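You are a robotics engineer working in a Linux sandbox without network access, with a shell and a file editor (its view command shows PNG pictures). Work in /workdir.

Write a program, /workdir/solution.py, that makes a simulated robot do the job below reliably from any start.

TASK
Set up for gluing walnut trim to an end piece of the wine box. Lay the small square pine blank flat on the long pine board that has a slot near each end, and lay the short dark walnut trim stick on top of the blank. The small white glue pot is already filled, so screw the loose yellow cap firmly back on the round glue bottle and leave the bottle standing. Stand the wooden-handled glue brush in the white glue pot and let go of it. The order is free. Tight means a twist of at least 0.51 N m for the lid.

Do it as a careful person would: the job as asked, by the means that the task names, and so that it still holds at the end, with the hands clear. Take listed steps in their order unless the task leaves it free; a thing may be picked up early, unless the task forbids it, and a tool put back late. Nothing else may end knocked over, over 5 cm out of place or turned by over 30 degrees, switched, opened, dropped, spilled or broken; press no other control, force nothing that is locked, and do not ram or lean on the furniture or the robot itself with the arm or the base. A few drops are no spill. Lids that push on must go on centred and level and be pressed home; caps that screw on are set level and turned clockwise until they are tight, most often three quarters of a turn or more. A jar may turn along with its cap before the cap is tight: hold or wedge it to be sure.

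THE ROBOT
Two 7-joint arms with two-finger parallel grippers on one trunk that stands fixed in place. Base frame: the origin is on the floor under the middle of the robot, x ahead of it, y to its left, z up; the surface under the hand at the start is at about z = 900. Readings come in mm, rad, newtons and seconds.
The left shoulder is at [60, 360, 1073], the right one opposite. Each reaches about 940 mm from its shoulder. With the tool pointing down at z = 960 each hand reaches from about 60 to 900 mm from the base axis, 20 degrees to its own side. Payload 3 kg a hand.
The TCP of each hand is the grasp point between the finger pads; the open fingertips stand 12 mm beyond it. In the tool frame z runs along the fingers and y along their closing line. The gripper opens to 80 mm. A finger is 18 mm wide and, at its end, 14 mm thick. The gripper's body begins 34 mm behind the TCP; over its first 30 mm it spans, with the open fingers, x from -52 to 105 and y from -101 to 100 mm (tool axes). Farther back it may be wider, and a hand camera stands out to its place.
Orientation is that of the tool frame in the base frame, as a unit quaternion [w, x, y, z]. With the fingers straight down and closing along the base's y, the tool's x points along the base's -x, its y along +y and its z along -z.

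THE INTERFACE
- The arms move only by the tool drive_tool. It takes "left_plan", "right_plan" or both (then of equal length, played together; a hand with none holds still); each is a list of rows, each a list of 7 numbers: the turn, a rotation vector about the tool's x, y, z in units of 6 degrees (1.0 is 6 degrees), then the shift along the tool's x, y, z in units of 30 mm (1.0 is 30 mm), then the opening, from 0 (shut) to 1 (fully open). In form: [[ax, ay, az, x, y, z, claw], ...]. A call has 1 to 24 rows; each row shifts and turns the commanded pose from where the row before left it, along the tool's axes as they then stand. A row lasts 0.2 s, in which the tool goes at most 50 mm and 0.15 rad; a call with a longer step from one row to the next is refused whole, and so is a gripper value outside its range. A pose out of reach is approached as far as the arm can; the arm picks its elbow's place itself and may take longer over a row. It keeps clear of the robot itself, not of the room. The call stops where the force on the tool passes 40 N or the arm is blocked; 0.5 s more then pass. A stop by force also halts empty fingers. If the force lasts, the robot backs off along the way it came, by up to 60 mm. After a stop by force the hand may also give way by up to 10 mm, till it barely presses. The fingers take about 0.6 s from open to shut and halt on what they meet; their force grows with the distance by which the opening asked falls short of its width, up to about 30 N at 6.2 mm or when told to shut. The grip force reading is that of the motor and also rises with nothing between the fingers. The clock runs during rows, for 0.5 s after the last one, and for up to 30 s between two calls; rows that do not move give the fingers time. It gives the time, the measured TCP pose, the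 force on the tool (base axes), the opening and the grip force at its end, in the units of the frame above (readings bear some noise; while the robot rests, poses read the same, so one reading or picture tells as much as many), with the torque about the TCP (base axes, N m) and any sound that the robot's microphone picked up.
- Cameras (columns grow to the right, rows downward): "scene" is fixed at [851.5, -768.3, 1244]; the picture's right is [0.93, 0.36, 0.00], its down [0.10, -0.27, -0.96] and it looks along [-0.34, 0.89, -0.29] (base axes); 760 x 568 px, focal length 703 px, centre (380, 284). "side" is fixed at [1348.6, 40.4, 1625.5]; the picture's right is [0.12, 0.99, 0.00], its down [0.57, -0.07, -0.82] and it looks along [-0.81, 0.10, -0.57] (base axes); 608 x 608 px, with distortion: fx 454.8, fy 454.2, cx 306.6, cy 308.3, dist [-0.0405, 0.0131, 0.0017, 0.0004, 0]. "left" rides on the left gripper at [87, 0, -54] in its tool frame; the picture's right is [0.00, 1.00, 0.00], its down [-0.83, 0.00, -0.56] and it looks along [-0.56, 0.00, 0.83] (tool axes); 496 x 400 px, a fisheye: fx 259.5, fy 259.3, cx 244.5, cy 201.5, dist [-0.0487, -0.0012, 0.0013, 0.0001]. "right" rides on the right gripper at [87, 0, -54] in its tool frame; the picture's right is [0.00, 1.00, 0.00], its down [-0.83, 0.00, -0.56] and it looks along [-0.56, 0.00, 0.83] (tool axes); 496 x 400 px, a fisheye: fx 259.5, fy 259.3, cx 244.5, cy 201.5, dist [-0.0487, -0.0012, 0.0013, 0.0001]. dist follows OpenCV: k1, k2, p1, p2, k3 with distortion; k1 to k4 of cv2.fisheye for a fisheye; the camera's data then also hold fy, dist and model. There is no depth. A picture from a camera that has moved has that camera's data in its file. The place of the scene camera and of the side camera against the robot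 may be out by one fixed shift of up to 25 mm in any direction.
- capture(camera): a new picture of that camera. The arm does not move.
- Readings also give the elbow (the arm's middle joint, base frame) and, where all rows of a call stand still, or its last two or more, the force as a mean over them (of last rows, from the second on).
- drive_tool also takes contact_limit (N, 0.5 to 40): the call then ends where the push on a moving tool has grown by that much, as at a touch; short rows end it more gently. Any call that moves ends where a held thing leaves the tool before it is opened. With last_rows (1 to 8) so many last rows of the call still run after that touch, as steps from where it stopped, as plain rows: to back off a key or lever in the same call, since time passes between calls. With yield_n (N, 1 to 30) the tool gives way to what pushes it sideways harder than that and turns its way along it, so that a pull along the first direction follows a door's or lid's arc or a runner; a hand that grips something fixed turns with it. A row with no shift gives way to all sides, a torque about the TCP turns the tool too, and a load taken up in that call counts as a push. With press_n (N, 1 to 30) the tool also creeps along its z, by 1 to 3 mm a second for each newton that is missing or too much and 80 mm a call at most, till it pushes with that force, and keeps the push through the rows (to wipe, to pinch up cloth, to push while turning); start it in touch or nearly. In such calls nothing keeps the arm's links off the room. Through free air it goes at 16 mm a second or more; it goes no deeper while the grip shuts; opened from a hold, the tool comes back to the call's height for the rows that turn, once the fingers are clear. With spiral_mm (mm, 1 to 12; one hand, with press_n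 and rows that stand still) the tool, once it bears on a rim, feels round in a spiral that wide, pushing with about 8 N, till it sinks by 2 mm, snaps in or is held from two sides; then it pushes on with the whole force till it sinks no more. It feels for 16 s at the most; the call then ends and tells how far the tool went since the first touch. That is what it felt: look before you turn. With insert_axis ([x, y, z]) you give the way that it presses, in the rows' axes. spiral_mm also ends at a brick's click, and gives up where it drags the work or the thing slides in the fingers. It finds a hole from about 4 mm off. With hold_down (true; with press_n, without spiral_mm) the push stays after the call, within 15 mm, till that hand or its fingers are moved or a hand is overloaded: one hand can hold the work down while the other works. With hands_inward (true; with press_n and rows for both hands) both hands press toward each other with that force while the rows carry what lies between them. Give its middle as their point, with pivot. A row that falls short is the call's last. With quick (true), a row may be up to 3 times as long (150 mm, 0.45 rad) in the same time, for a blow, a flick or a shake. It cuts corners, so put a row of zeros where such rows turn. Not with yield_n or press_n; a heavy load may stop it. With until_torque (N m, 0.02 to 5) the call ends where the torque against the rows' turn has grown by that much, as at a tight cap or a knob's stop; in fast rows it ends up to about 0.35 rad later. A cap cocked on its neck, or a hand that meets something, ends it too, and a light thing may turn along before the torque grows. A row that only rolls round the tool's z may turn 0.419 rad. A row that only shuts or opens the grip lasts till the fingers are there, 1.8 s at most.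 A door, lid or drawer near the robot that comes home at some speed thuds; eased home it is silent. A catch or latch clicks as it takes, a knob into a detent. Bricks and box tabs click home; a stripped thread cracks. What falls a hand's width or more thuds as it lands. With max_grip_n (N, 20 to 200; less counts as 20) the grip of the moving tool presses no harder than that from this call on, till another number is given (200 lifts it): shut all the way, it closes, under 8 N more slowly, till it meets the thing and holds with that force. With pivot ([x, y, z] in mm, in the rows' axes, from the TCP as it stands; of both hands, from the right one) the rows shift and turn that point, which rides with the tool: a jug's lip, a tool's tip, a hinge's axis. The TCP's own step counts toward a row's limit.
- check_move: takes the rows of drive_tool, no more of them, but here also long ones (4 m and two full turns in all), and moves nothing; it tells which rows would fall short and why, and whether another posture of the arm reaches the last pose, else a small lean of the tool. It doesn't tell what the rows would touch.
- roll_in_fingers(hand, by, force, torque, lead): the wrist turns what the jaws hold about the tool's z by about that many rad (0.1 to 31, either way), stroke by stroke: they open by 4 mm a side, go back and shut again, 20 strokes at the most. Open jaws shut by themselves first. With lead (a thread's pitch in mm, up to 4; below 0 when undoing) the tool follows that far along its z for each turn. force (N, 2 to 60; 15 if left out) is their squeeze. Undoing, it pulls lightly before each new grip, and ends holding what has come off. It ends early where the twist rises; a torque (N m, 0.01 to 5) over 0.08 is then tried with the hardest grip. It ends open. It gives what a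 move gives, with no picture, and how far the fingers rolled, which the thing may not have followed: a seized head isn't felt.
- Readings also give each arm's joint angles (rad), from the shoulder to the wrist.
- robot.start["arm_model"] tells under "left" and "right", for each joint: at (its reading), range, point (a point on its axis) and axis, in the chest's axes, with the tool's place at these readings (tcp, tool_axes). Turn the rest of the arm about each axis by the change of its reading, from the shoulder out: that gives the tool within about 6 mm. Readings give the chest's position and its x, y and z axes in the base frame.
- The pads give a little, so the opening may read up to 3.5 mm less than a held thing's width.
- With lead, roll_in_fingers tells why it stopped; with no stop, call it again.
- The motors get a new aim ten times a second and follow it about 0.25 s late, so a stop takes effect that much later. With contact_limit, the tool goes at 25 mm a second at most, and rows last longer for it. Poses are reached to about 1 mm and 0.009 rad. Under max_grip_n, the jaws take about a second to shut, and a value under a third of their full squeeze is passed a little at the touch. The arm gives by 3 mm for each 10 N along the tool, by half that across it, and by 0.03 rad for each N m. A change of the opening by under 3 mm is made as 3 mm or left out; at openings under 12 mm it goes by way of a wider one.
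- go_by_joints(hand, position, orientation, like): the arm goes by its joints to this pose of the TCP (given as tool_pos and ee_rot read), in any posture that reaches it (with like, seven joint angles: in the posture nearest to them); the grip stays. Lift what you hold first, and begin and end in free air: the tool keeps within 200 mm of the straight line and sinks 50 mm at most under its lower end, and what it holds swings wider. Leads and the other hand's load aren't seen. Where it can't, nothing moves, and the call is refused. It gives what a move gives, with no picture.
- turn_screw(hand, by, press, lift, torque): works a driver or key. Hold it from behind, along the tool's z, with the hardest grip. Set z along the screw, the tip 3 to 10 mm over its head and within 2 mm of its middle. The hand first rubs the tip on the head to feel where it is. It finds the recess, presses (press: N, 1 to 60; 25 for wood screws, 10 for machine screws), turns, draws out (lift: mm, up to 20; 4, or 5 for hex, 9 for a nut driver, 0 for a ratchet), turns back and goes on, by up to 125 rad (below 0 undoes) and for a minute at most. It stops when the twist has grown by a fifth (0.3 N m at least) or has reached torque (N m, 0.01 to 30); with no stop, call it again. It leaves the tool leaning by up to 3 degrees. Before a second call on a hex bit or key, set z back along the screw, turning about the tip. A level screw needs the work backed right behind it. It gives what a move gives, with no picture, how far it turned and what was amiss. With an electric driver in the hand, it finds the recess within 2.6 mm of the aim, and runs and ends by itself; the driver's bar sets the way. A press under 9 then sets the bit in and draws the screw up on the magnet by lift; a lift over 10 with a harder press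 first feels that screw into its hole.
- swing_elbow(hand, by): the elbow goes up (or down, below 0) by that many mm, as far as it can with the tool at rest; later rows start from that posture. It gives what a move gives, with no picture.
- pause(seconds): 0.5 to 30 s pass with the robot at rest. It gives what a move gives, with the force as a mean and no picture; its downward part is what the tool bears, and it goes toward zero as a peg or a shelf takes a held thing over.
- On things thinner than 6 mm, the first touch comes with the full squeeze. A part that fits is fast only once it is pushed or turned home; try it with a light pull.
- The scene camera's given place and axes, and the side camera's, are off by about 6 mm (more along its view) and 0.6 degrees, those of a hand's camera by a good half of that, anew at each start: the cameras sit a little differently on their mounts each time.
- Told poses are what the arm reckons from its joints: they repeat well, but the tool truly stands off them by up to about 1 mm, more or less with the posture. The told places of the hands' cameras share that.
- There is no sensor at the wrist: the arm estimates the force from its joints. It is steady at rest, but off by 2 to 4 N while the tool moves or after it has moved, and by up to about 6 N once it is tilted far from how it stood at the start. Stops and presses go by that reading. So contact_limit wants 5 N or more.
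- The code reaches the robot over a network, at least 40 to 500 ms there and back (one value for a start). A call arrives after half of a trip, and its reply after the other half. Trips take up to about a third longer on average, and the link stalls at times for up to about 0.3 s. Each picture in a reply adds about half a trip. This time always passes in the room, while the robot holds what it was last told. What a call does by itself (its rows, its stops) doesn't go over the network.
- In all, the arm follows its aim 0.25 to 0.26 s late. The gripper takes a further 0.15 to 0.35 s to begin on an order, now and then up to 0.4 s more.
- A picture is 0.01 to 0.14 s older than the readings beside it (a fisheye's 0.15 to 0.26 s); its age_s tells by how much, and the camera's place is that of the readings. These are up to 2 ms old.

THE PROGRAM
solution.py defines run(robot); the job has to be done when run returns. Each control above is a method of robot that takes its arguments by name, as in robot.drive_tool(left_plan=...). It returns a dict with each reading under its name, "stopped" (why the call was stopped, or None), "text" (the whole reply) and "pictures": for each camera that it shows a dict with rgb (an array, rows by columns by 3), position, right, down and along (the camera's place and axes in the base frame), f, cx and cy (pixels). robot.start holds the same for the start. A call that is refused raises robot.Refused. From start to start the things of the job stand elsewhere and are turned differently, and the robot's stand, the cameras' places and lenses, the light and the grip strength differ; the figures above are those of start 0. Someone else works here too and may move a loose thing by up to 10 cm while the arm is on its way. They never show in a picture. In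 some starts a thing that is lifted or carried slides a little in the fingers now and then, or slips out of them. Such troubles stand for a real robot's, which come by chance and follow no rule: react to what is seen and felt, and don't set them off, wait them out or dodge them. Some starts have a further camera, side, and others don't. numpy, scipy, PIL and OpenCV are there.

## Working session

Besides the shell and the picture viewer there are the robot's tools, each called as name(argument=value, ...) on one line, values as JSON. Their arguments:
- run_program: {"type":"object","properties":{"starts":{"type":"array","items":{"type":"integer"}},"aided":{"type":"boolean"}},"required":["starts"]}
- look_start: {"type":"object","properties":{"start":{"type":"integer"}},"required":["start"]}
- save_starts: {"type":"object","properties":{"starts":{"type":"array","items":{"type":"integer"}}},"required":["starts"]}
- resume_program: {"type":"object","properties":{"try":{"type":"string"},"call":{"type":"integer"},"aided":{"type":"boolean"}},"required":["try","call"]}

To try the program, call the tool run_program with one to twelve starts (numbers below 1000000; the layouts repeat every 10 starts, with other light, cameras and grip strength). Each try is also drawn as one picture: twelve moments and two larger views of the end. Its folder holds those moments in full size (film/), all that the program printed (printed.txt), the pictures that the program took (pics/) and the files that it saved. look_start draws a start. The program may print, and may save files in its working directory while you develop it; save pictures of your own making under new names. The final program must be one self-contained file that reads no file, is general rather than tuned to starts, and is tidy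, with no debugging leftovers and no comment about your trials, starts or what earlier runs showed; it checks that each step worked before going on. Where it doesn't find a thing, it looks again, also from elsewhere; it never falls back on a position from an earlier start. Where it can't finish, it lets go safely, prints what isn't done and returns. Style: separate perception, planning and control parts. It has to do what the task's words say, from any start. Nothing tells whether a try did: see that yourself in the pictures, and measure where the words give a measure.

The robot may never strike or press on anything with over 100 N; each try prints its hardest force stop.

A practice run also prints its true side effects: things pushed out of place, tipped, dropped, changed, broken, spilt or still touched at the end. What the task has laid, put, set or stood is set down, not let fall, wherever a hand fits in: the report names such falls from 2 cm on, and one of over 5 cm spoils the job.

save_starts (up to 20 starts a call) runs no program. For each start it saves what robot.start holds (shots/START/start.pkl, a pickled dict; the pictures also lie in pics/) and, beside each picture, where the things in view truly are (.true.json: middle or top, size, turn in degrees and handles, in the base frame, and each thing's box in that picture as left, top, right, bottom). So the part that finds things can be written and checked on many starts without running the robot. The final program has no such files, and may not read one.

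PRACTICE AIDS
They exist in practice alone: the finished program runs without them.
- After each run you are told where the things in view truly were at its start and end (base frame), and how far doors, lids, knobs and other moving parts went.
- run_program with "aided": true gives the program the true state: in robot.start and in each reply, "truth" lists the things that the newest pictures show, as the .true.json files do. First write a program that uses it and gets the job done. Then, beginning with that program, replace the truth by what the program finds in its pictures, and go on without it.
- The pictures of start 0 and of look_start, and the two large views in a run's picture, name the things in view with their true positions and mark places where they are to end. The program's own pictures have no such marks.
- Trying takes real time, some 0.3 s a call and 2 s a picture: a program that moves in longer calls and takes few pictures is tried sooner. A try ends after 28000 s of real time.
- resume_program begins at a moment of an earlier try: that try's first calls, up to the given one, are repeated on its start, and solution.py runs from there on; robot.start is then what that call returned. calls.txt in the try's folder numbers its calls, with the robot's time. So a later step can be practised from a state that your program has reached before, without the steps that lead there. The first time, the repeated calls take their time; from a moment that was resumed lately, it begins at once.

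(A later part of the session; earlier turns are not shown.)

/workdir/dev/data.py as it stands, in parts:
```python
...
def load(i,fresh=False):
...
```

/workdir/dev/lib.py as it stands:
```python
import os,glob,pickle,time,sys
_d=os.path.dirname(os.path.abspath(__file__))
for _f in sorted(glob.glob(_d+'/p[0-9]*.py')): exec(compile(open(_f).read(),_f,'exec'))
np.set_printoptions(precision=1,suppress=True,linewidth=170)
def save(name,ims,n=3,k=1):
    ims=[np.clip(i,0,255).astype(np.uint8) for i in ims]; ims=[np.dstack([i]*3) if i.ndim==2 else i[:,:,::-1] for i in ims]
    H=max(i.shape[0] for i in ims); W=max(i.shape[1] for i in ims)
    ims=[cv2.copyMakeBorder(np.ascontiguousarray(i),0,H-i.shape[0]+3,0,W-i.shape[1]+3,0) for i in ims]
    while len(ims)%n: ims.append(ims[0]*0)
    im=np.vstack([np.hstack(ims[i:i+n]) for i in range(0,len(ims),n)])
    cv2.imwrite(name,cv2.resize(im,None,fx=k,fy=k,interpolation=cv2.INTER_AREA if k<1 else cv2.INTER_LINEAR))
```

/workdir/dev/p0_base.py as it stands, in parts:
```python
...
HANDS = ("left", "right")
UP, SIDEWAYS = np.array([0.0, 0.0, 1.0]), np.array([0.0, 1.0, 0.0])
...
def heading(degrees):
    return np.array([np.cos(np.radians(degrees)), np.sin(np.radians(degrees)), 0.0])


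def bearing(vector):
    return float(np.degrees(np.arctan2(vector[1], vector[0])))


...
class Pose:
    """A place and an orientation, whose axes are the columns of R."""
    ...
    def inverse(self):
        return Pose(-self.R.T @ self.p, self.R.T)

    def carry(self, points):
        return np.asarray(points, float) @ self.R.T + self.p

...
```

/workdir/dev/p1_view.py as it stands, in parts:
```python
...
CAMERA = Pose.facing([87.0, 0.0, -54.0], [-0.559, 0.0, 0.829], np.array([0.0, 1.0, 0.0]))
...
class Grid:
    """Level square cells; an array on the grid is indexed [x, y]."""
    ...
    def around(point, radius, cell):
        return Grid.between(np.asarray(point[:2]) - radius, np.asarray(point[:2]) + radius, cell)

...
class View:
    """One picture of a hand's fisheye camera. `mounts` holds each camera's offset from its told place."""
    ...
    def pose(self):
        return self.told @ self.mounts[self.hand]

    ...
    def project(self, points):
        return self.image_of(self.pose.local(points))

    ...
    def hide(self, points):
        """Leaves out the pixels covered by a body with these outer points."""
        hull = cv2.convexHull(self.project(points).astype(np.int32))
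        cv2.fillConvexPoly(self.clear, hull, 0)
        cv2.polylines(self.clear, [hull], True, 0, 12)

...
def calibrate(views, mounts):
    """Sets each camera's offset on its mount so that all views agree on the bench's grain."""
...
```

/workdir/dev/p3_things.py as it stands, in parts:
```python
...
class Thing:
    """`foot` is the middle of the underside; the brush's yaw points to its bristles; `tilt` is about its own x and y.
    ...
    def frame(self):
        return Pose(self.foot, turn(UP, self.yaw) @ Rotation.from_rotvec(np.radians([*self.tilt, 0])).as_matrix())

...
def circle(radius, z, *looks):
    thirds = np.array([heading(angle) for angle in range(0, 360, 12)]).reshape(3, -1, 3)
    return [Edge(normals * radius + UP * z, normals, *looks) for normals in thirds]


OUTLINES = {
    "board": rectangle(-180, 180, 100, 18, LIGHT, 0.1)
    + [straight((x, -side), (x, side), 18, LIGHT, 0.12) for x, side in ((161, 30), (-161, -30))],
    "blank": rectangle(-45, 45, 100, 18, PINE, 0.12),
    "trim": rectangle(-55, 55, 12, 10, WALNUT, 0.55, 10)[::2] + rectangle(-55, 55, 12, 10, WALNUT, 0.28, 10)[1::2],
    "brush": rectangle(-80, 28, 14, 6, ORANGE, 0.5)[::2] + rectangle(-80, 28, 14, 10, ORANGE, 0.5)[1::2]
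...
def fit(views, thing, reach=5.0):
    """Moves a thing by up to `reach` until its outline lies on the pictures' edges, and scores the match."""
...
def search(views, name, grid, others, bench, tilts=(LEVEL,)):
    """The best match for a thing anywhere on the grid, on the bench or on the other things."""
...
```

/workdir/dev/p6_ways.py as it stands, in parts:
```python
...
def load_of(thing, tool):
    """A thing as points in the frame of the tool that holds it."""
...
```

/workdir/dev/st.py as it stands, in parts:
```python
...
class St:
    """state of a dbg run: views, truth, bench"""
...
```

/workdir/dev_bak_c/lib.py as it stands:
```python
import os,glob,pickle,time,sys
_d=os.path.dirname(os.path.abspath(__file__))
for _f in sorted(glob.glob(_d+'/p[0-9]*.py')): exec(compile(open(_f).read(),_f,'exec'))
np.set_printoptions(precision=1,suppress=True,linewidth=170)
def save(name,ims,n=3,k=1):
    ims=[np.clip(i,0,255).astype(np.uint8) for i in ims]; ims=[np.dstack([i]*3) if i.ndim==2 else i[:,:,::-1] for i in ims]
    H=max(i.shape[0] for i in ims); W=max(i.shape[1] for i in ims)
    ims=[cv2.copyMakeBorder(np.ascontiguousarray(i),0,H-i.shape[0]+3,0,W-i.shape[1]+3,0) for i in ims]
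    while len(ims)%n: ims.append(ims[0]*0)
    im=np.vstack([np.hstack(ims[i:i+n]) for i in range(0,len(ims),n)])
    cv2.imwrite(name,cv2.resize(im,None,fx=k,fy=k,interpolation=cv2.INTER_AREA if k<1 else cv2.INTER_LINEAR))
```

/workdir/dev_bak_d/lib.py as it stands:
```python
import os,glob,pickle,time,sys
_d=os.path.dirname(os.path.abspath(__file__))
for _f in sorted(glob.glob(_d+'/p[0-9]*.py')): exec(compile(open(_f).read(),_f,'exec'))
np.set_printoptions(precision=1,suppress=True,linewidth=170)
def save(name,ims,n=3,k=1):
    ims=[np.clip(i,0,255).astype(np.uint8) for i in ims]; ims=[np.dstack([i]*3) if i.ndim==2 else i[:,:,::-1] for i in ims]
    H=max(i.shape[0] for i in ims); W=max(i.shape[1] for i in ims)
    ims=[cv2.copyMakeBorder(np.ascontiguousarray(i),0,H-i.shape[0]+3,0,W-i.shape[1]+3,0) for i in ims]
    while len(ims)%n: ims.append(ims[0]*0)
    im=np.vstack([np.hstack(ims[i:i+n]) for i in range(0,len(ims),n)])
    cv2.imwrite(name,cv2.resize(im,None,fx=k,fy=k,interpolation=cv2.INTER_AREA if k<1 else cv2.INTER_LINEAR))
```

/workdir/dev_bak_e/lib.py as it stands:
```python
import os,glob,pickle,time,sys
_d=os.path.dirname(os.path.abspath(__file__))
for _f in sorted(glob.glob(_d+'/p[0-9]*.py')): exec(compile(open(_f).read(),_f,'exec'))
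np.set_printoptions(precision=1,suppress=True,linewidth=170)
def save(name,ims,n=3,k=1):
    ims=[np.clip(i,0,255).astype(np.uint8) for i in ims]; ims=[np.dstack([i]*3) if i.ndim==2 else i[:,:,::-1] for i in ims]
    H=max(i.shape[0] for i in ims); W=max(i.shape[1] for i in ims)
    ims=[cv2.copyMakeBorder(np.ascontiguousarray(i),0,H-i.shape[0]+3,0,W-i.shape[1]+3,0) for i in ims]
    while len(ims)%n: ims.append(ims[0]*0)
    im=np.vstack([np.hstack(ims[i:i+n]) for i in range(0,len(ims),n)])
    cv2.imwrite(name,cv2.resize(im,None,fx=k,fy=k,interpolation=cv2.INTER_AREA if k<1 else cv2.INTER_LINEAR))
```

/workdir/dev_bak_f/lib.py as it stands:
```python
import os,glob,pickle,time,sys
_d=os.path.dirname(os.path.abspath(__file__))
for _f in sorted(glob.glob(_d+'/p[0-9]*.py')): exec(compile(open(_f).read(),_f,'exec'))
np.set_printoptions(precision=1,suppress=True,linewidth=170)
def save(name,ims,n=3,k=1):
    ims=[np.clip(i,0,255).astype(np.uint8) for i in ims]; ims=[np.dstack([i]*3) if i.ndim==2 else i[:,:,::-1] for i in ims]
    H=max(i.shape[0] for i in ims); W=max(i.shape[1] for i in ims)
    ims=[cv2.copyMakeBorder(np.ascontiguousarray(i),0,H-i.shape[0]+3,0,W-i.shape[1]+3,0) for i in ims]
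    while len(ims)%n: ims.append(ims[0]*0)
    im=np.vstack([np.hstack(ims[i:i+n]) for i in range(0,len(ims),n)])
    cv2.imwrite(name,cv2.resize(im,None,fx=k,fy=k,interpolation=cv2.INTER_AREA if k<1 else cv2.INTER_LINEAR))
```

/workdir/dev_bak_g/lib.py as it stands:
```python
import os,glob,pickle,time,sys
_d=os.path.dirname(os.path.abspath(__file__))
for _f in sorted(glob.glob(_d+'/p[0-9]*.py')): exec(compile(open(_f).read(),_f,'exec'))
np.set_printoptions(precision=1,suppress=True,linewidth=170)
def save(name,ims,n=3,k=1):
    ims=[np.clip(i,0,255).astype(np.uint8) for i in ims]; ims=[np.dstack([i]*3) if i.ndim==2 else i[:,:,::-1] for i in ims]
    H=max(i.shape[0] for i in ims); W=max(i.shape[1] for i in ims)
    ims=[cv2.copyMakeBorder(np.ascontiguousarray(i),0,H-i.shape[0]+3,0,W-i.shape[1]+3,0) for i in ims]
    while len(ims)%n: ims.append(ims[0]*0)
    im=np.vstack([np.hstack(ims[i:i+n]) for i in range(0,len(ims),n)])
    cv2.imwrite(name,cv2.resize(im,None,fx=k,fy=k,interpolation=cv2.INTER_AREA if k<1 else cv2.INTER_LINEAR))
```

```bash
cd /workdir/dev; cat p3_things.py; cat ../runs/046_start211/printed.txt; cat ../runs/046_start217/printed.txt
```

```text
# ---------------------------------------------------------------- perception: the things of the job

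SIZES = {"blank": (90.0, 100.0, 18.0), "board": (360.0, 100.0, 18.0), "trim": (110.0, 12.0, 10.0),
         "brush": (160.0, 19.0, 11.0), "bottle": (58.0, 58.0, 168.0), "cap": (40.0, 40.0, 20.0),
         "pot": (72.0, 72.0, 40.0), "capped bottle": (58.0, 58.0, 172.0), "upright brush": (24.0, 24.0, 160.0)}
ROUND = ("bottle", "cap", "pot", "capped bottle", "upright brush")
WIDTHS = {"blank": 18.0, "trim": 12.0, "brush": 14.0, "cap": 40.0, "bottle": 36.0, "capped bottle": 40.0}
POT_FLOOR = 4.0
BASES = {"blank": ("board",), "trim": ("board", "blank"), "cap": ("board", "blank"), "brush": ("board", "blank", "pot")}
LEVEL = (0.0, 0.0)
STICK_TILTS = [(0.0, float(sign * pitch)) for sign in (1, -1) for pitch in range(5, 30, 3)]
TILTS = {"trim": STICK_TILTS, "brush": STICK_TILTS + [(0.0, pitch) for pitch in (32.0, 35.0, 38.0)],
         "blank": [tuple(heading(way)[:2] * slope) for way in range(0, 360, 30) for slope in (6, 10, 14, 19)]}


@dataclass(frozen=True)
class Thing:
    """`foot` is the middle of the underside; the brush's yaw points to its bristles; `tilt` is about its own x and y.

    `matches` tells how well each of the edges that were in view matched the pictures."""
    name: str
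    foot: np.ndarray
    yaw: float = 0.0
    tilt: tuple = LEVEL
    matches: tuple = ()

    @property
    def sighted(self):
        return len(self.matches) / len(OUTLINES[self.name])

    @property
    def score(self):
        return float(verdict(self.matches)) if self.matches else 0.0

    @property
    def level(self):
        return self.tilt == LEVEL

    @property
    def size(self):
        return np.array(SIZES[self.name])

    @cached_property
    def frame(self):
        return Pose(self.foot, turn(UP, self.yaw) @ Rotation.from_rotvec(np.radians([*self.tilt, 0])).as_matrix())

    @property
    def top(self):
        return self.frame.carry(UP * self.size[2])

    def underside(self, inset=0.0):
        """Points all over the underside, keeping `inset` from its border."""
        halves = self.size[:2] / 2 - inset
        points = np.dstack(np.meshgrid(*(np.linspace(-half, half, int(half / 2.5) + 2) for half in halves), 0)).reshape(-1, 3)
        return self.frame.carry(points[np.linalg.norm(points, axis=1) <= halves[0]] if self.name in ROUND else points)

    def distance(self, points):
        """From points to the thing's surface; below zero inside it."""
        beyond = np.abs(self.frame.local(points) - UP * self.size[2] / 2) - self.size / 2
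        if self.name in ROUND:
            radial = np.linalg.norm((points - self.foot)[..., :2], axis=-1) - self.size[0] / 2
            beyond = np.stack([radial, beyond[..., 2]], -1)
        return np.linalg.norm(np.maximum(beyond, 0), axis=-1) + np.minimum(beyond.max(-1), 0)


@dataclass(frozen=True)
class Edge:
    """Points along an edge of a thing, in its frame; inside, `cue` is higher than outside by `contrast` at least.

    Where the side under the edge faces the camera and looks alike, the outline lies `drop` lower."""
    points: np.ndarray
    normals: np.ndarray
    cue: int
    contrast: float
    drop: float = 0.0


def straight(start, end, z, *looks):
    """The inside is on the left, seen from above."""
    start, end = at_height(start, z), at_height(end, z)
    count = int(np.clip(np.linalg.norm(end - start) / 7, 3, 14))
    shares = (np.arange(count)[:, None] + 0.8) / (count + 0.6)
    return Edge(start + shares * (end - start), np.tile(unit(np.cross(end - start, UP)), (count, 1)), *looks)


def rectangle(first, last, width, z, *looks):
    ends = [(first, -width / 2), (last, -width / 2), (last, width / 2), (first, width / 2)]
    return [straight(a, b, z, *looks) for a, b in zip(ends, ends[1:] + ends[:1])]


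def circle(radius, z, *looks):
    thirds = np.array([heading(angle) for angle in range(0, 360, 12)]).reshape(3, -1, 3)
    return [Edge(normals * radius + UP * z, normals, *looks) for normals in thirds]


OUTLINES = {
    "board": rectangle(-180, 180, 100, 18, LIGHT, 0.1)
    + [straight((x, -side), (x, side), 18, LIGHT, 0.12) for x, side in ((161, 30), (-161, -30))],
    "blank": rectangle(-45, 45, 100, 18, PINE, 0.12),
    "trim": rectangle(-55, 55, 12, 10, WALNUT, 0.55, 10)[::2] + rectangle(-55, 55, 12, 10, WALNUT, 0.28, 10)[1::2],
    "brush": rectangle(-80, 28, 14, 6, ORANGE, 0.5)[::2] + rectangle(-80, 28, 14, 10, ORANGE, 0.5)[1::2]
    + rectangle(29, 52, 19, 11.5, GREY, 0.25)[1::2],
    "bottle": circle(15.3, 168, LIGHT, -0.4),
    "cap": circle(19.6, 20, YELLOW, 0.5, 20),
    "capped bottle": circle(19.6, 172, YELLOW, 0.4, 20),
    "pot": circle(35.5, 40, GREY, 0.17)}
PADDING = 90
HALF_TURN_ALIKE = ("board", "blank", "trim")
SURE = {"board": 0.7, "bottle": 0.7, "pot": 0.64, "cap": 0.6, "brush": 0.6, "trim": 0.74, "blank": 0.72, "capped bottle": 0.5}


def verdict(edge_scores):
    """One score from those of the edges: the weakest counts as much as all the others."""
    return (np.mean(edge_scores, 0) + np.min(edge_scores, 0)) / 2


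def candidates(plane, name, grid, base, tilt):
    """The places on the grid where the thing's outline fits, the best first; `plane(cue, z)` is a padded picture."""
    height = base - Thing(name, np.zeros(3), 0.0, tilt).underside()[:, 2].min()

    def read(cue, point):
        i, j = np.round(point[:2] / grid.cell).astype(int) + PADDING
        return plane(cue, 2 * round(point[2] / 2))[i:i + grid.shape[0], j:j + grid.shape[1]]

    period = 180 if name in HALF_TURN_ALIKE else 360
    best, yaws = np.full((2, *grid.shape), -1.0)
    for yaw in [0] if name in ROUND else np.arange(0, period, 450 / SIZES[name][0]):
        scores, frame = [], Thing(name, UP * height, yaw, tilt).frame
        for edge in OUTLINES[name]:
            steps = [(read(edge.cue, point - 3 * normal) - read(edge.cue, point + 3 * normal)) / edge.contrast
                     for point, normal in zip(frame.carry(edge.points), edge.normals @ frame.R.T)]
            scores.append(np.nan_to_num(np.clip(steps, -0.5, 1), nan=0.3).mean(0))
        score = verdict(scores)
        yaws[score > best] = yaw
        best = np.maximum(best, score)
    peaks = np.argwhere(best == ndimage.maximum_filter(best, 9))
    peaks = sorted(map(tuple, peaks), key=lambda peak: -best[peak])[:300 if tilt == LEVEL else 20]
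    return [Thing(name, grid.point(peak, height), yaws[peak], tilt, (best[peak],)) for peak in peaks]


def profiles(views, thing, offsets):
    """For each edge, its cue across each of its points, in units of its contrast; NaN where it is hidden."""
    frame = thing.frame

    def sight(view, edge):
        points, normals = frame.carry(edge.points), edge.normals @ frame.R.T
        facing = ((view.pose.p - points) * normals).sum(1) > 0
        lines = (points - UP * edge.drop * facing[:, None])[:, None] + offsets[:, None] * normals[:, None]
        values, seen = view.sample(lines, edge.cue)
        return values / edge.contrast, (seen.all(1) * nearness(view, points))[:, None]

    return [weighted_mean(sight(view, edge) for view in views) for edge in OUTLINES[thing.name]]


def fit(views, thing, reach=5.0):
    """Moves a thing by up to `reach` until its outline lies on the pictures' edges, and scores the match."""
    edges = OUTLINES[thing.name]
    points, normals = (np.vstack(part) for part in zip(*((edge.points, edge.normals) for edge in edges)))
    arm = np.linalg.norm(points[:, :2], axis=1).max()
    levers = np.column_stack([normals[:, :2], np.cross(points, normals)[:, 2] / arm])
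    for span in (reach, reach / 3, 0.6):
        offsets = np.arange(-2 * span - 3, 2 * span + 3.01, 0.25)
        slope = -ndimage.gaussian_filter1d(np.vstack(profiles(views, thing, offsets)), 4, axis=1, order=1) * 16
        sharpness = np.nan_to_num(slope / (1 + np.abs(slope)))
        steps = np.linspace(-span, span, 13)
        moves = np.array(list(itertools.product(steps, steps, [0] if thing.name in ROUND else steps)))
        across = (moves @ levers.T - offsets[0]) / 0.25
        rows = np.broadcast_to(np.arange(len(points)), across.shape)
        x, y, spin = moves[ndimage.map_coordinates(sharpness, [rows, across], order=1).sum(1).argmax()]
        thing = replace(thing, foot=thing.frame.carry([x, y, 0]), yaw=thing.yaw + np.degrees(spin / arm))
    steps = [np.clip(profile[:, 0] - profile[:, 1], -0.5, 1) for profile in profiles(views, thing, np.array([-2.2, 2.2]))]
    seen = [step[np.isfinite(step)] for step in steps]
    return replace(thing, matches=tuple(each.mean() for each, step in zip(seen, steps) if len(each) > 0.3 * len(step) and len(each) > 1))


def certain(thing, margin=0.0):
    return thing.sighted > 0.65 and thing.score >= SURE[thing.name] + margin


def refuted(thing, below):
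    return thing.sighted > 0.3 and np.mean(thing.matches) < below


def supports(things, thing):
    """The level things under a thing's middle that it could rest on."""
    return tuple(name for name in BASES.get(thing.name, ()) if name in things and things[name].level
                 and things[name].distance(at_height(thing.foot, things[name].top[2] - 1)) < 0)


def contacts(things, thing):
    """The things that a thing rests on or leans against."""
    return tuple(name for name, each in things.items() if each.distance(thing.underside()).min() < (1.5 if thing.level else 6))


def plausible(thing, others, bench):
    """Whether the thing would rest on something there, without being inside another; the pot is hollow for the brush."""
    def gap(points, names):
        return min((others[name].distance(points).min() for name in names), default=np.inf)

    solid = [name for name in others if {name, thing.name} != {"brush", "pot"}]
    if bench.depth(thing.foot) < 0 or gap(thing.underside(5) + UP * 5, solid) < 0:
        return False
    if thing.level:
        return abs(max([BENCH] + [others[name].top[2] for name in supports(others, thing)]) - thing.foot[2]) < 2
    underside = thing.underside()
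    return gap(underside[underside[:, 2] > np.percentile(underside[:, 2], 35)], others) < 3


def merit(thing):
    return thing.score * (thing.sighted > 0.65) - 0.05 * (not thing.level)


def search(views, name, grid, others, bench, tilts=(LEVEL,)):
    """The best match for a thing anywhere on the grid, on the bench or on the other things."""
    @cache
    def plane(cue, z):
        return np.pad(blend(views, grid.points(z), cue), PADDING, constant_values=np.nan)

    bases = [others[each] for each in BASES.get(name, ()) if each in others and others[each].level]
    guesses = []
    for base, tilt in itertools.product({BENCH} | {each.top[2] for each in bases}, tilts):
        if tilt == LEVEL or base < BENCH + (1 if name == "blank" else 20):
            guesses += itertools.islice((guess for guess in candidates(plane, name, grid, base, tilt) if plausible(guess, others, bench)), 6)
    found = [fit(views, guess) for guess in sorted(guesses, key=lambda guess: -guess.score)[:20]]
    return max(found, key=merit, default=Thing(name, np.zeros(3)))


def handle_shows(view, pot):
    """Whether the brush's handle rises straight out of the pot, as a bar of its colour."""
    sideways = unit(np.cross(UP, view.pose.p - pot.foot))
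    across, heights = np.meshgrid(np.arange(-36.0, 37.0), np.arange(70.0, 155.0, 3.0))
    colour, seen = view.sample(pot.foot + across[..., None] * sideways + heights[..., None] * UP, ORANGE)
    rows = seen.all(1)
    if rows.sum() < 12:
        return False
    bar = ndimage.uniform_filter1d(colour[rows], 7, axis=1)
    contrast = np.clip((bar[:, 14:-14] - np.maximum(bar[:, :-28], bar[:, 28:])) / 0.4, 0, 1)
    return contrast.mean(0).max() > 0.5


def hollow_up(view, cap):
    """Whether the cap lies open side up, which shows as a bright rim round a darker inside."""
    spokes = np.array([heading(angle) for angle in range(0, 360, 10)])
    light, seen = view.sample(cap.top + spokes[:, None] * np.arange(12.0, 20.1, 0.5)[:, None], LIGHT)
    rims = (light[:, 9:].max(1) - light[:, :7].min(1))[seen.all(1)]
    return len(rims) > 12 and np.median(rims) > 0.3
While laying the blank on the board: the blank is not where it was.
While laying the trim on the blank: the blank is not where it was.
While laying the trim on the blank: the blank is not where it was.
While laying the trim on the blank: the blank is not where it was.
While laying the trim on the blank: the blank is not where it was.
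While laying the blank on the board: the blank is not where it was.
```

```bash
cd /workdir/dev; cat > /tmp/b212.py <<'E'
import sys; sys.path.insert(0,'/workdir/dev')
from lib import *
import json
from PIL import Image
def view(run,pic,opening):
    d=json.load(open(f'/workdir/runs/{run}/pics/{pic}.json')); d['rgb']=np.array(Image.open(f'/workdir/runs/{run}/pics/{pic}.png').convert('RGB'))
    return View(pic.split('_')[1],d,opening,{h:Pose(np.zeros(3),np.eye(3)) for h in HANDS})
if __name__=='__main__':
  ims=[]
  for pic in ('373_left','380_left'):
    v=view('046_start212',pic,36); tool=v.pose@CAMERA.inverse(); print(tool.p,tool.R[:,2])
  im=cv2.resize(v.rgb,None,fx=3,fy=3,interpolation=cv2.INTER_CUBIC)
  for dz,col in ((0,(0,255,0)),(-12,(255,0,0))):
    foot=tool.p-UP*161+UP*dz
    for r,z in ((18,168),(29,0),(29,110)):
        pts=v.project(np.array([foot+heading(a)*r+UP*z for a in range(0,360,10)]))
        for p in pts: cv2.circle(im,tuple(int(x*3+1) for x in p),2,col,-1)
  save('/tmp/a.png',[im[400:1100,400:1100]],1)
E
OMP_NUM_THREADS=1 python3 /tmp/b212.py; ls ../runs/046_start211/pics | grep png | wc -l; ls ../runs/046_start211/pics | grep png | tr '\n' ' '
```

```text
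[ 130.2  592.2 1088. ] [-0.2 -0.3 -1. ]
[ 480.   290.  1073.7] [-0.2 -0.3 -1. ]
148
000_left.png 000_right.png 000_scene.png 000_side.png 010_left.png 013_left.png 018_left.png 023_left.png 031_left.png 039_right.png 044_right.png 049_right.png 055_right.png 059_right.png 068_left.png 073_left.png 079_left.png 084_left.png 090_left.png 099_right.png 1001_left.png 1007_right.png 104_right.png 110_right.png 115_right.png 120_right.png 125_right.png 129_right.png 135_right.png 141_right.png 145_right.png 150_right.png 154_right.png 163_left.png 170_left.png 179_right.png 188_right.png 197_left.png 200_left.png 209_right.png 212_right.png 217_right.png 223_right.png 293_right.png 299_left.png 306_right.png 313_left.png 316_left.png 320_left.png 331_right.png 335_right.png 338_right.png 346_left.png 353_right.png 357_right.png 366_left.png 369_left.png 373_left.png 383_left.png 389_left.png 392_left.png 397_left.png 406_left.png 416_left.png 419_left.png 431_left.png 451_right.png 455_right.png 459_right.png 463_right.png 466_right.png 470_right.png 478_right.png 496_right.png 500_right.png 505_right.png 509_right.png 513_right.png 516_right.png 519_right.png 525_right.png 529_right.png 534_right.png 537_right.png 541_right.png 551_right.png 570_right.png 574_right.png 578_right.png 582_right.png 586_right.png 589_right.png 592_right.png 598_right.png 602_right.png 610_left.png 613_left.png 617_left.png 627_left.png 647_right.png 652_right.png 657_right.png 662_right.png 666_right.png 669_right.png 672_right.png 678_right.png 682_right.png 690_left.png 693_left.png 697_left.png 705_left.png 724_right.png 729_right.png 734_right.png 739_right.png 743_right.png 752_left.png 760_right.png 764_right.png 769_right.png 772_right.png 775_right.png 779_right.png 788_right.png 806_left.png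 814_right.png 818_right.png 822_right.png 825_right.png 829_right.png 836_right.png 853_left.png 856_left.png 867_left.png 925_right.png 931_left.png 937_right.png 944_left.png 952_right.png 958_left.png 964_right.png 970_left.png 976_right.png 981_right.png 985_right.png 988_right.png 992_right.png 
```

View /tmp/a.png

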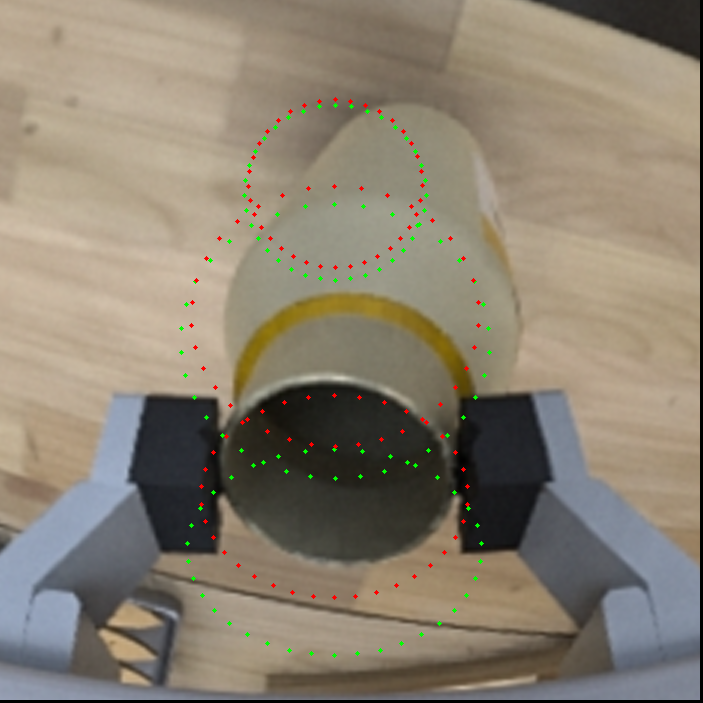

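```bash
cd /workdir; cat mm.py; P=runs/046_start211/pics; python3 mm.py /tmp/a.png 3 1 $P/478_right.png $P/551_right.png $P/627_left.png $P/705_left.png $P/788_right.png $P/459_right.png
```

```text
import sys,cv2,numpy as np,glob
# usage: mm.py out ncols scale files...
out,n,k=sys.argv[1],int(sys.argv[2]),float(sys.argv[3])
ims=[]
for f in sys.argv[4:]:
    im=cv2.imread(f); im=cv2.resize(im,None,fx=k,fy=k,interpolation=cv2.INTER_CUBIC if k>1 else cv2.INTER_AREA)
    cv2.putText(im,f.split('/')[-1][:-4],(5,16),0,0.5,(0,255,0),1); ims.append(im)
H=max(i.shape[0] for i in ims); W=max(i.shape[1] for i in ims)
ims=[cv2.copyMakeBorder(i,0,H-i.shape[0],0,W-i.shape[1],0) for i in ims]
while len(ims)%n: ims.append(ims[0]*0)
cv2.imwrite(out,np.vstack([np.hstack(ims[i:i+n]) for i in range(0,len(ims),n)]))
```

View /tmp/a.png

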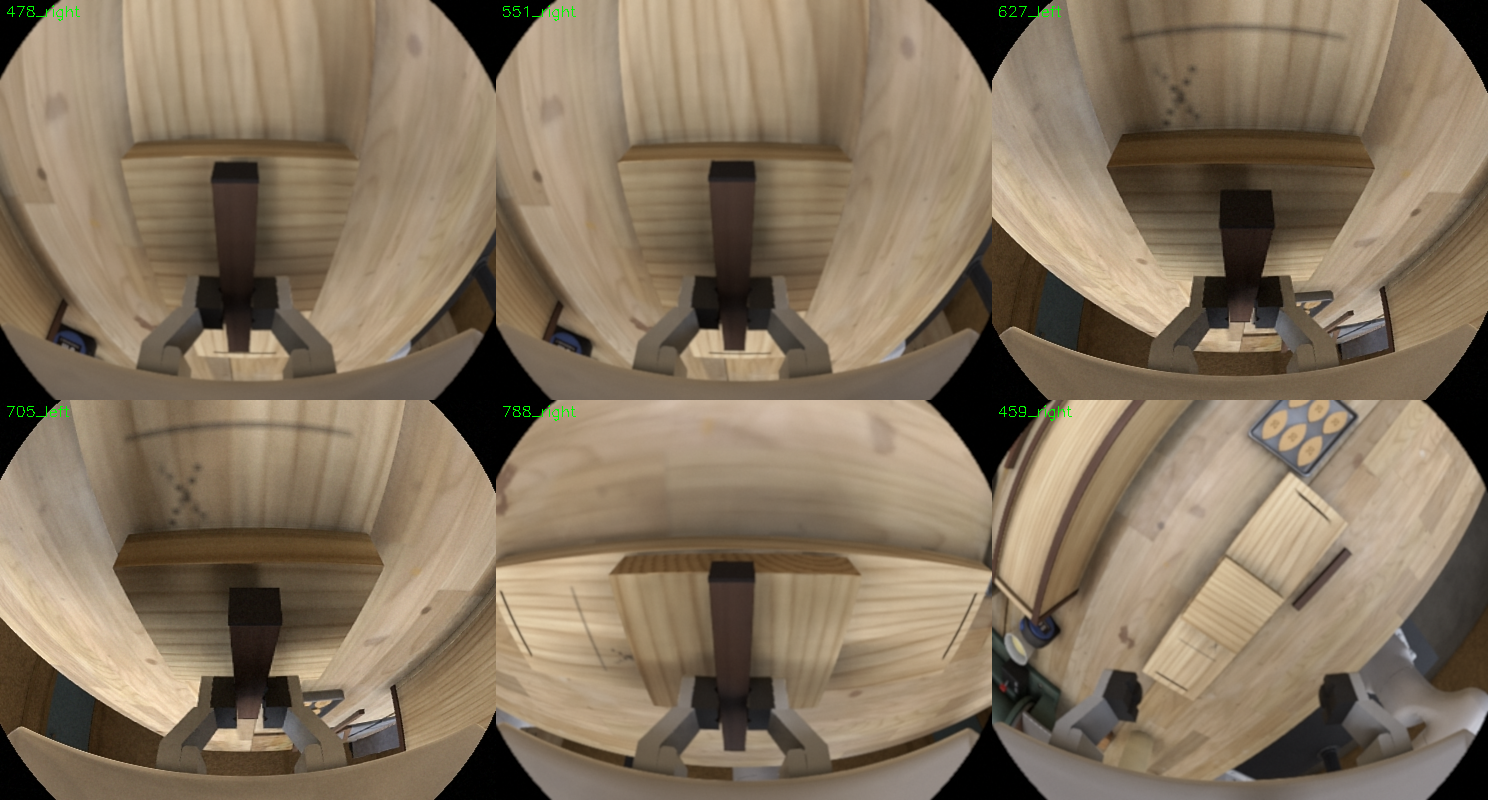

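```bash
cd /workdir/dev; cat st.py; cat p2_bench.py | sed -n 1,117p; sed -n 110,213p p1_view.py
```

```text
from lib import *
import pickle
class St:
    """state of a dbg run: views, truth, bench"""
    def __init__(s,run):
        S=s.S=pickle.load(open(f'/workdir/runs/{run}/state.pkl','rb'))
        s.mounts={h:Pose(*m) for h,m in S['mounts'].items()}; s.n=S['n']; s.pics=S['pics']; s.start=S['start']
        b=S['bench']; s._b=b; s.run=run; s._bench=None
    @property
    def bench(s):
        if s._bench is None:
            b=s._b; g=Grid(b[2],b[3],b[4]); f=f'/workdir/runs/{s.run}/plain.npy'
            if len(b)>7: plain=b[7]
            elif os.path.exists(f): plain=np.load(f)
            else:
                plain=ndimage.morphological_gradient(np.nan_to_num(blend([s.view(i) for i in range(s.n) if s.pics[i][1]['position'][2]>1290][:40],g.points(BENCH),LIGHT),nan=-9),3)<0.22; np.save(f,plain)
            s._bench=Bench(Pose(b[0],b[1]),g,b[5],b[6],plain)
        return s._bench
    def view(s,i): p=s.pics[i]; return View(p[0],p[1],p[2],s.mounts)
    def known(s,i): return {k:Thing(*v) for k,v in s.pics[i][5].items()}
    def truth(s,i,k,name=None):
        t=s.pics[i][3][k]; c=np.array(t['centre'],float); name=name or k
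        return Thing(name,c-UP*SIZES[k][2]/2,t['yaw'])
    def planner(s,i):
        chest=Pose(np.array(s.start["chest position"],float),np.array(s.start["chest axes"],float).T)
        P=Planner({h:Arm(s.start['arm_model'][h],chest) for h in HANDS}); P.space=Space(s.bench,s.known(i)); return P
def crop(v,p,r=70,k=4,cue=None):
    u=v.project(np.array([p]))[0]; im=v.rgb if cue is None else np.dstack([np.clip(v.cues[cue]/CUE_SCALE*255,0,255)]*3)
    return cv2.resize(cv2.getRectSubPix(np.ascontiguousarray(im,np.float32),(2*r,2*r),tuple(map(float,u))),None,fx=k,fy=k,interpolation=cv2.INTER_CUBIC)
def edge_scores(views,t):
    return np.array([np.nanmean(np.clip(p[:,0]-p[:,1],-.5,1)) if np.isfinite(p).any() else np.nan for p in profiles(views,t,np.array([-2.2,2.2]))]).round(2).tolist()
# ---------------------------------------------------------------- perception: the bench and its clutter

SURVEY_HEIGHT = 1340.0
TALLEST = 1225.0


def plane_warp(grid, eye, z, to_grid, to_eye):
    """The map between the cells in which two eyes, looking at the bench's plane, see a point at height z."""
    near = (eye[2] - z) / (eye[2] - BENCH)
    far = (to_eye[2] - BENCH) / (to_eye[2] - z)
    start = to_eye[:2] + (eye[:2] + (grid.origin - eye[:2]) * near - to_eye[:2]) * far
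    scale, (row, column) = near * far * grid.cell / to_grid.cell, to_grid.index(start)
    return np.array([[scale, 0, column], [0, scale, row]])


def warped(image, warp, grid, border=0.0, flags=cv2.INTER_LINEAR):
    return cv2.warpAffine(image, warp, grid.shape[::-1], flags=flags | cv2.WARP_INVERSE_MAP, borderValue=border)


def surface_heights(views):
    """Plane-sweep stereo: for each view, the greatest height at which each ray may meet a surface (NaN if unsure),
    and whether that height is the only one that fits."""
    eyes = [view.pose.p for view in views]
    grids = [Grid.around(eye, 440, 3.0) for eye in eyes]
    patterns = [grain(view, grid, 2.2, 10.0)[0] for view, grid in zip(views, grids)]
    levels = SURVEY_HEIGHT - 1 / (1 / (SURVEY_HEIGHT - BENCH) + 2.6e-5 * np.arange(-3, 80))
    results = []
    for eye, grid, pattern in zip(eyes, grids, patterns):
        gaps = np.linalg.norm(np.array(eyes) - eye, axis=1)
        partners = [n for n in np.argsort(gaps) if 60 < gaps[n] < 430][:7]
        scores = np.zeros((len(levels), *grid.shape), np.float32)
        for level, z in enumerate(levels):
            top = [np.zeros(grid.shape, np.float32) for _ in range(3)]
            for n in partners:
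                partner = warped(patterns[n], plane_warp(grid, eye, z, grids[n], eyes[n]), grid)
                score = np.minimum(cv2.blur(pattern * partner, (11, 11)), 1.0)
                for rank in range(3):
                    top[rank], score = np.maximum(top[rank], score), np.minimum(top[rank], score)
            scores[level] = sum(top) / 3 + 0.08 * (abs(z - BENCH) < 1)
        best, likeliest = scores.max(0), levels[scores.argmax(0)]
        highest = levels[::-1][(scores[::-1] > 0.75 * best).argmax(0)]
        sure = highest < likeliest + 10
        height = np.where(sure, likeliest, highest).astype(np.float32)
        height[(best < 0.42) | (height < BENCH - 7)] = np.nan
        results.append((eye, grid, height, np.where(sure, height, np.nan).astype(np.float32)))
    return results


@dataclass(frozen=True)
class Bench:
    """`front` lies on the front edge with x inward; `bare` and `heights` tell what stands in each cell,
    and `plain` whether it looks as even as bare wood."""
    front: Pose
    grid: Grid
    bare: np.ndarray
    heights: np.ndarray
    plain: np.ndarray

    def depth(self, points):
        return (np.asarray(points) - self.front.p) @ self.front.R[:, 0]

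    def whole(self, cell):
        top = self.grid.points(BENCH)[self.bare]
        return Grid.between(top.min(0) - 40, top.max(0) + 40, cell)


def front_edge(views, top):
    """The straight side of the bench's top that faces the robot, from points on the top."""
    def support(inward):
        depths = top @ heading(inward)
        nearest = np.percentile(depths, 0.3)
        return (depths < nearest + 25).sum() * (nearest > 0)

    inward = max(range(-120, 121), key=support)
    frame = Pose(at_height(heading(inward) * np.percentile(top @ heading(inward), 0.3), BENCH), turn(UP, inward))
    reach = frame.local(top)
    along = np.arange(*np.percentile(reach[reach[:, 0] < 40, 1], [2, 98]), 8.0)
    across = np.arange(-30.0, 70.0)
    lines = frame.carry(np.dstack([*np.meshgrid(across, along), np.zeros((len(along), len(across)))]))
    found = []
    for view in views:
        rgb, seen = view.sample(lines)
        step = ndimage.gaussian_filter1d(rgb[..., 0] * 2 - rgb[..., 2], 1.5, axis=1, order=1)
        good = seen.all(1) & (np.linalg.norm((lines[:, 0] - view.pose.p)[:, :2], axis=1) < 380)
        found += zip(along[good], across[step.argmax(1)[good]])
    along, across = np.array(found).T
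    line = [0.0, np.median(across)]
    for scale in (5.0, 1.0):
        line = optimize.least_squares(lambda k: np.polyval(k, along) - across, line, loss="cauchy", f_scale=scale).x
    return frame @ Pose(np.array([line[1], 0.0, 0.0]), turn(UP, -np.degrees(np.arctan(line[0]))))


def map_bench(views):
    """Carves away the space that rays pass through on their way to a surface; what is left may be solid."""
    surfaces = surface_heights(views)
    eyes = np.array([eye for eye, *_ in surfaces])
    grid = Grid.between(eyes.min(0) - 400, eyes.max(0) + 400, 5.0)
    levels = np.arange(BENCH + 6, 1140, 6.0)
    passed, met = np.zeros((2, len(levels), *grid.shape), np.uint8)
    for eye, own_grid, *maps in surfaces:
        for level, z in enumerate(levels):
            warp = plane_warp(grid, UP * 1e9, z, own_grid, eye)
            highest, sure = (warped(heights, warp, grid, np.nan, cv2.INTER_NEAREST) for heights in maps)
            passed[level] += highest < z - 2
            met[level] += np.abs(sure - z) < 5
    free = passed >= 2
    heights = np.where(free.any(0), levels[free.argmax(0)] - 6, TALLEST)
    solid = (met >= 2) & (met > passed)
    heights = np.maximum(heights, (solid * levels[:, None, None]).max(0))
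    bare = ndimage.binary_opening((heights == BENCH) & (passed[0] >= 2), iterations=2)
    if not bare.any():
        raise Trouble("the bench is not in sight")
    parts, _ = ndimage.label(bare | ndimage.binary_opening(heights < BENCH + 45, iterations=3))
    bare &= parts == np.bincount(parts[bare]).argmax()
    front = front_edge(views, grid.points(BENCH)[bare])
    plain = ndimage.morphological_gradient(np.nan_to_num(blend(views, grid.points(BENCH), LIGHT), nan=-9), 3) < 0.22
    return Bench(front, grid, bare & (front.local(grid.points(BENCH))[..., 0] > 0), heights, plain)

    def sample(self, points, cue=None):
        """The colours, or one cue, at these points in space, and whether they are seen."""
        pixels = self.project(points)
        flat = pixels.reshape(-1, pixels.shape[-2], 2)
        image, scale = (self.rgb, 1) if cue is None else (self.cues[cue], CUE_SCALE)
        values = cv2.remap(image, flat, None, cv2.INTER_LINEAR) / np.float32(scale)
        seen = cv2.remap(self.clear, flat, None, cv2.INTER_NEAREST) > 0
        return values.reshape(pixels.shape[:-1] + values.shape[2:]), seen.reshape(pixels.shape[:-1])


def nearness(view, points):
    """How much a view counts at these points: the more, the nearer and steeper it looks at them."""
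    rays = view.pose.p - points
    return (rays[..., 2] * 200 / (rays ** 2).sum(-1)) ** 3


def weighted_mean(sights):
    """Of (values, weights) pairs; NaN where all weights are zero."""
    total = weights = 0.0
    for values, weight in sights:
        total, weights = total + weight * values, weights + weight
    return np.where(weights > 0, total / np.maximum(weights, 1e-12), np.nan)


def blend(views, points, cue):
    """A cue at points in space as the nearer views see it; NaN where none does."""
    def sight(view):
        values, seen = view.sample(points, cue)
        return values, seen * nearness(view, points)

    return weighted_mean(map(sight, views)).astype(np.float32)


def grain(view, grid, fine=2.0, coarse=9.0):
    """The view laid on the bench's plane with only its local pattern left, and where it is seen."""
    rgb, seen = view.sample(grid.points(BENCH))
    weight = seen.astype(np.float32)
    light = np.log(rgb.mean(2) + 8) * weight

    def blurred(image, width):
        sigma = width / grid.cell
        return cv2.GaussianBlur(image, None, sigma) / (cv2.GaussianBlur(weight, None, sigma) + 1e-4)

    pattern = (blurred(light, fine) - blurred(light, coarse)) * weight
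    return pattern / np.sqrt(blurred(pattern ** 2, coarse) + 0.006 ** 2), seen


def shared_marks(first, second, patterns):
    """Pairs of places on the bench's plane at which two views show the same mark."""
    (grid_a, image_a, seen_a), (grid_b, image_b, seen_b) = patterns[first], patterns[second]
    half, slack, pairs = 14, 12, []
    for i, j in itertools.product(*(range(half, n - half, 20) for n in grid_a.shape)):
        k, l = np.round(grid_b.index(grid_a.point((i, j)))).astype(int)
        patch = np.s_[i - half:i + half + 1, j - half:j + half + 1]
        field_ = np.s_[k - half - slack:k + half + slack + 1, l - half - slack:l + half + slack + 1]
        if min(k, l) < half + slack or k + half + slack >= grid_b.shape[0] or l + half + slack >= grid_b.shape[1]:
            continue
        if not (seen_a[patch].all() and seen_b[field_].all()):
            continue
        score = cv2.matchTemplate(image_b[field_], image_a[patch], cv2.TM_CCOEFF_NORMED)
        m, n = np.unravel_index(score.argmax(), score.shape)
        if score[m, n] < 0.65 or not (0 < m < 2 * slack and 0 < n < 2 * slack):
            continue
        slopes = np.gradient(score[m - 1:m + 2, n - 1:n + 2])
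        bend = -np.array([[*(np.diff(score[m - 1:m + 2, n], 2)), np.gradient(slopes[0], axis=1)[1, 1]],
                          [np.gradient(slopes[0], axis=1)[1, 1], *(np.diff(score[m, n - 1:n + 2], 2))]])
        if np.linalg.eigvalsh(bend)[0] > 0.03:
            peak = np.array([m, n]) - slack + np.linalg.solve(bend, [slopes[0][1, 1], slopes[1][1, 1]])
            pairs.append((grid_a.point((i, j)), grid_b.point(np.array([k, l]) + peak)))
    return pairs


def calibrate(views, mounts):
    """Sets each camera's offset on its mount so that all views agree on the bench's grain."""
    patterns = []
    for view in views:
        grid = Grid.around(view.pose.p, 380, 2.0)
        patterns.append((grid, *grain(view, grid)))
    sights = []
    for pair in itertools.combinations(range(len(views)), 2):
        if np.linalg.norm(views[pair[0]].pose.p - views[pair[1]].pose.p) < 520:
            marks = shared_marks(*pair, patterns)
            if marks:
                sights.append([(views[n], views[n].pose.local(places)) for n, places in zip(pair, zip(*marks))])

    def offsets(numbers):
        return {hand: Pose(part[:3], Rotation.from_rotvec(part[3:] / 500).as_matrix())
                for hand, part in zip(HANDS, numbers.reshape(2, 6))}

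    def misfit(numbers):
        mount = offsets(numbers)

        def landing(view, rays):
            pose = view.told @ mount[view.hand]
            rays = rays @ pose.R.T
            return pose.p[:2] + rays[:, :2] * (BENCH - pose.p[2]) / rays[:, 2:]

        return np.concatenate([(landing(*a) - landing(*b)).ravel() for a, b in sights] + [numbers / 5])

    numbers = np.zeros(12)
    for scale in (4.0, 1.5, 0.6):
        numbers = optimize.least_squares(misfit, numbers, loss="cauchy", f_scale=scale).x
    mounts.update(offsets(numbers))
```

```bash
cd /workdir/dev; cat > /tmp/w211.py <<'E'
import sys; sys.path.insert(0,'/workdir/dev'); sys.path.insert(0,'/tmp')
from st import *
from b212 import view
import glob
run='046_start211'
names=sorted((os.path.basename(f)[:-4] for f in glob.glob(f'/workdir/runs/{run}/pics/*.png')),key=lambda n:int(n.split('_')[0]))
names=[n for n in names if n.split('_')[1] in HANDS and int(n.split('_')[0])>0]
mounts={h:Pose(np.zeros(3),np.eye(3)) for h in HANDS}
def V(n,o=80):
    v=view(run,n,o); v.mounts=mounts; return v
calibrate([V(n) for n in names if int(n.split('_')[0])<=188],mounts); print([m.p for m in mounts.values()])
S=St('045_start111'); bench=S.bench
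vs=[V(n) for n in ('451_right','455_right','459_right')]
p=(V('478_right').pose@CAMERA.inverse()).p
board=search(vs,'board',Grid.around(p,200,2.5),{},bench); print(board)
blank=search(vs,'blank',Grid.around(p,200,2.5),{'board':board},bench); print(blank)
ims=[]
for n in ('478_right','551_right','627_left','705_left','788_right'):
    v=V(n,12); tool=v.told@CAMERA.inverse()
    trim=Thing('trim',blank.top+UP*14,bearing(tool.R[:,0])); v.hide(tool.carry(load_of(trim,tool)[:,:3]))
    s=fit([v],blank); e=search([v],'blank',Grid.around(blank.foot,140,2.5),{'board':board},bench)
    print(n,'seen',np.round(s.matches,2).tolist(),s.foot-blank.foot,'| else',e.foot-blank.foot,round(e.yaw-blank.yaw),np.round(e.matches,2).tolist(),round(e.score,2))
    im=v.rgb.copy()
    for t,c in ((s,(0,255,0)),(e,(255,0,0))):
        for ed in OUTLINES['blank']:
            for q in v.project(t.frame.carry(ed.points)): cv2.circle(im,tuple(int(x) for x in q),2,c,-1)
    ims.append(im)
save('/tmp/a.png',ims,3)
E
OMP_NUM_THREADS=1 python3 /tmp/w211.py
```

```text
[array([-1.8, -0.3, -5.6]), array([ 2.9,  0.1, -0.7])]
Thing(name='board', foot=array([ 480., -312.,  900.]), yaw=np.float64(89.91416704517235), tilt=(0.0, 0.0), matches=(np.float64(1.0), np.float64(1.0), np.float64(1.0), np.float64(1.0), np.float64(1.0), np.float64(1.0)))
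Thing(name='blank', foot=array([ 483.7, -312.4,  918. ]), yaw=np.float64(-0.1601874565982675), tilt=(0.0, 0.0), matches=(np.float64(1.0), np.float64(1.0), np.float64(1.0), np.float64(1.0)))
478_right seen [1.0, 0.64, 0.02] [-0.8 -4.5  0. ] | else [ -12.2 -104.     0. ] 91 [1.0, 0.83, -0.01] 0.3
551_right seen [1.0, 0.64, 0.16] [-0.9 -4.7  0. ] | else [-0.9 -4.8  0. ] 0 [1.0, 0.64, 0.19] 0.4
627_left seen [-0.12, 0.71, -0.21] [4.5 3.3 0. ] | else [-9.5 99.6  0. ] 0 [0.89, 0.83, 0.1] 0.36
705_left seen [-0.28, 0.81, -0.03] [-7.4  7.1  0. ] | else [101.8  48.8 -18. ] 179 [0.32, 0.12, 0.63] 0.24
788_right seen [0.46, 0.69, 0.56] [ 6.2 -1.6  0. ] | else [12.9 -1.   0. ] 1 [0.55, 1.0, 0.51] 0.59
```

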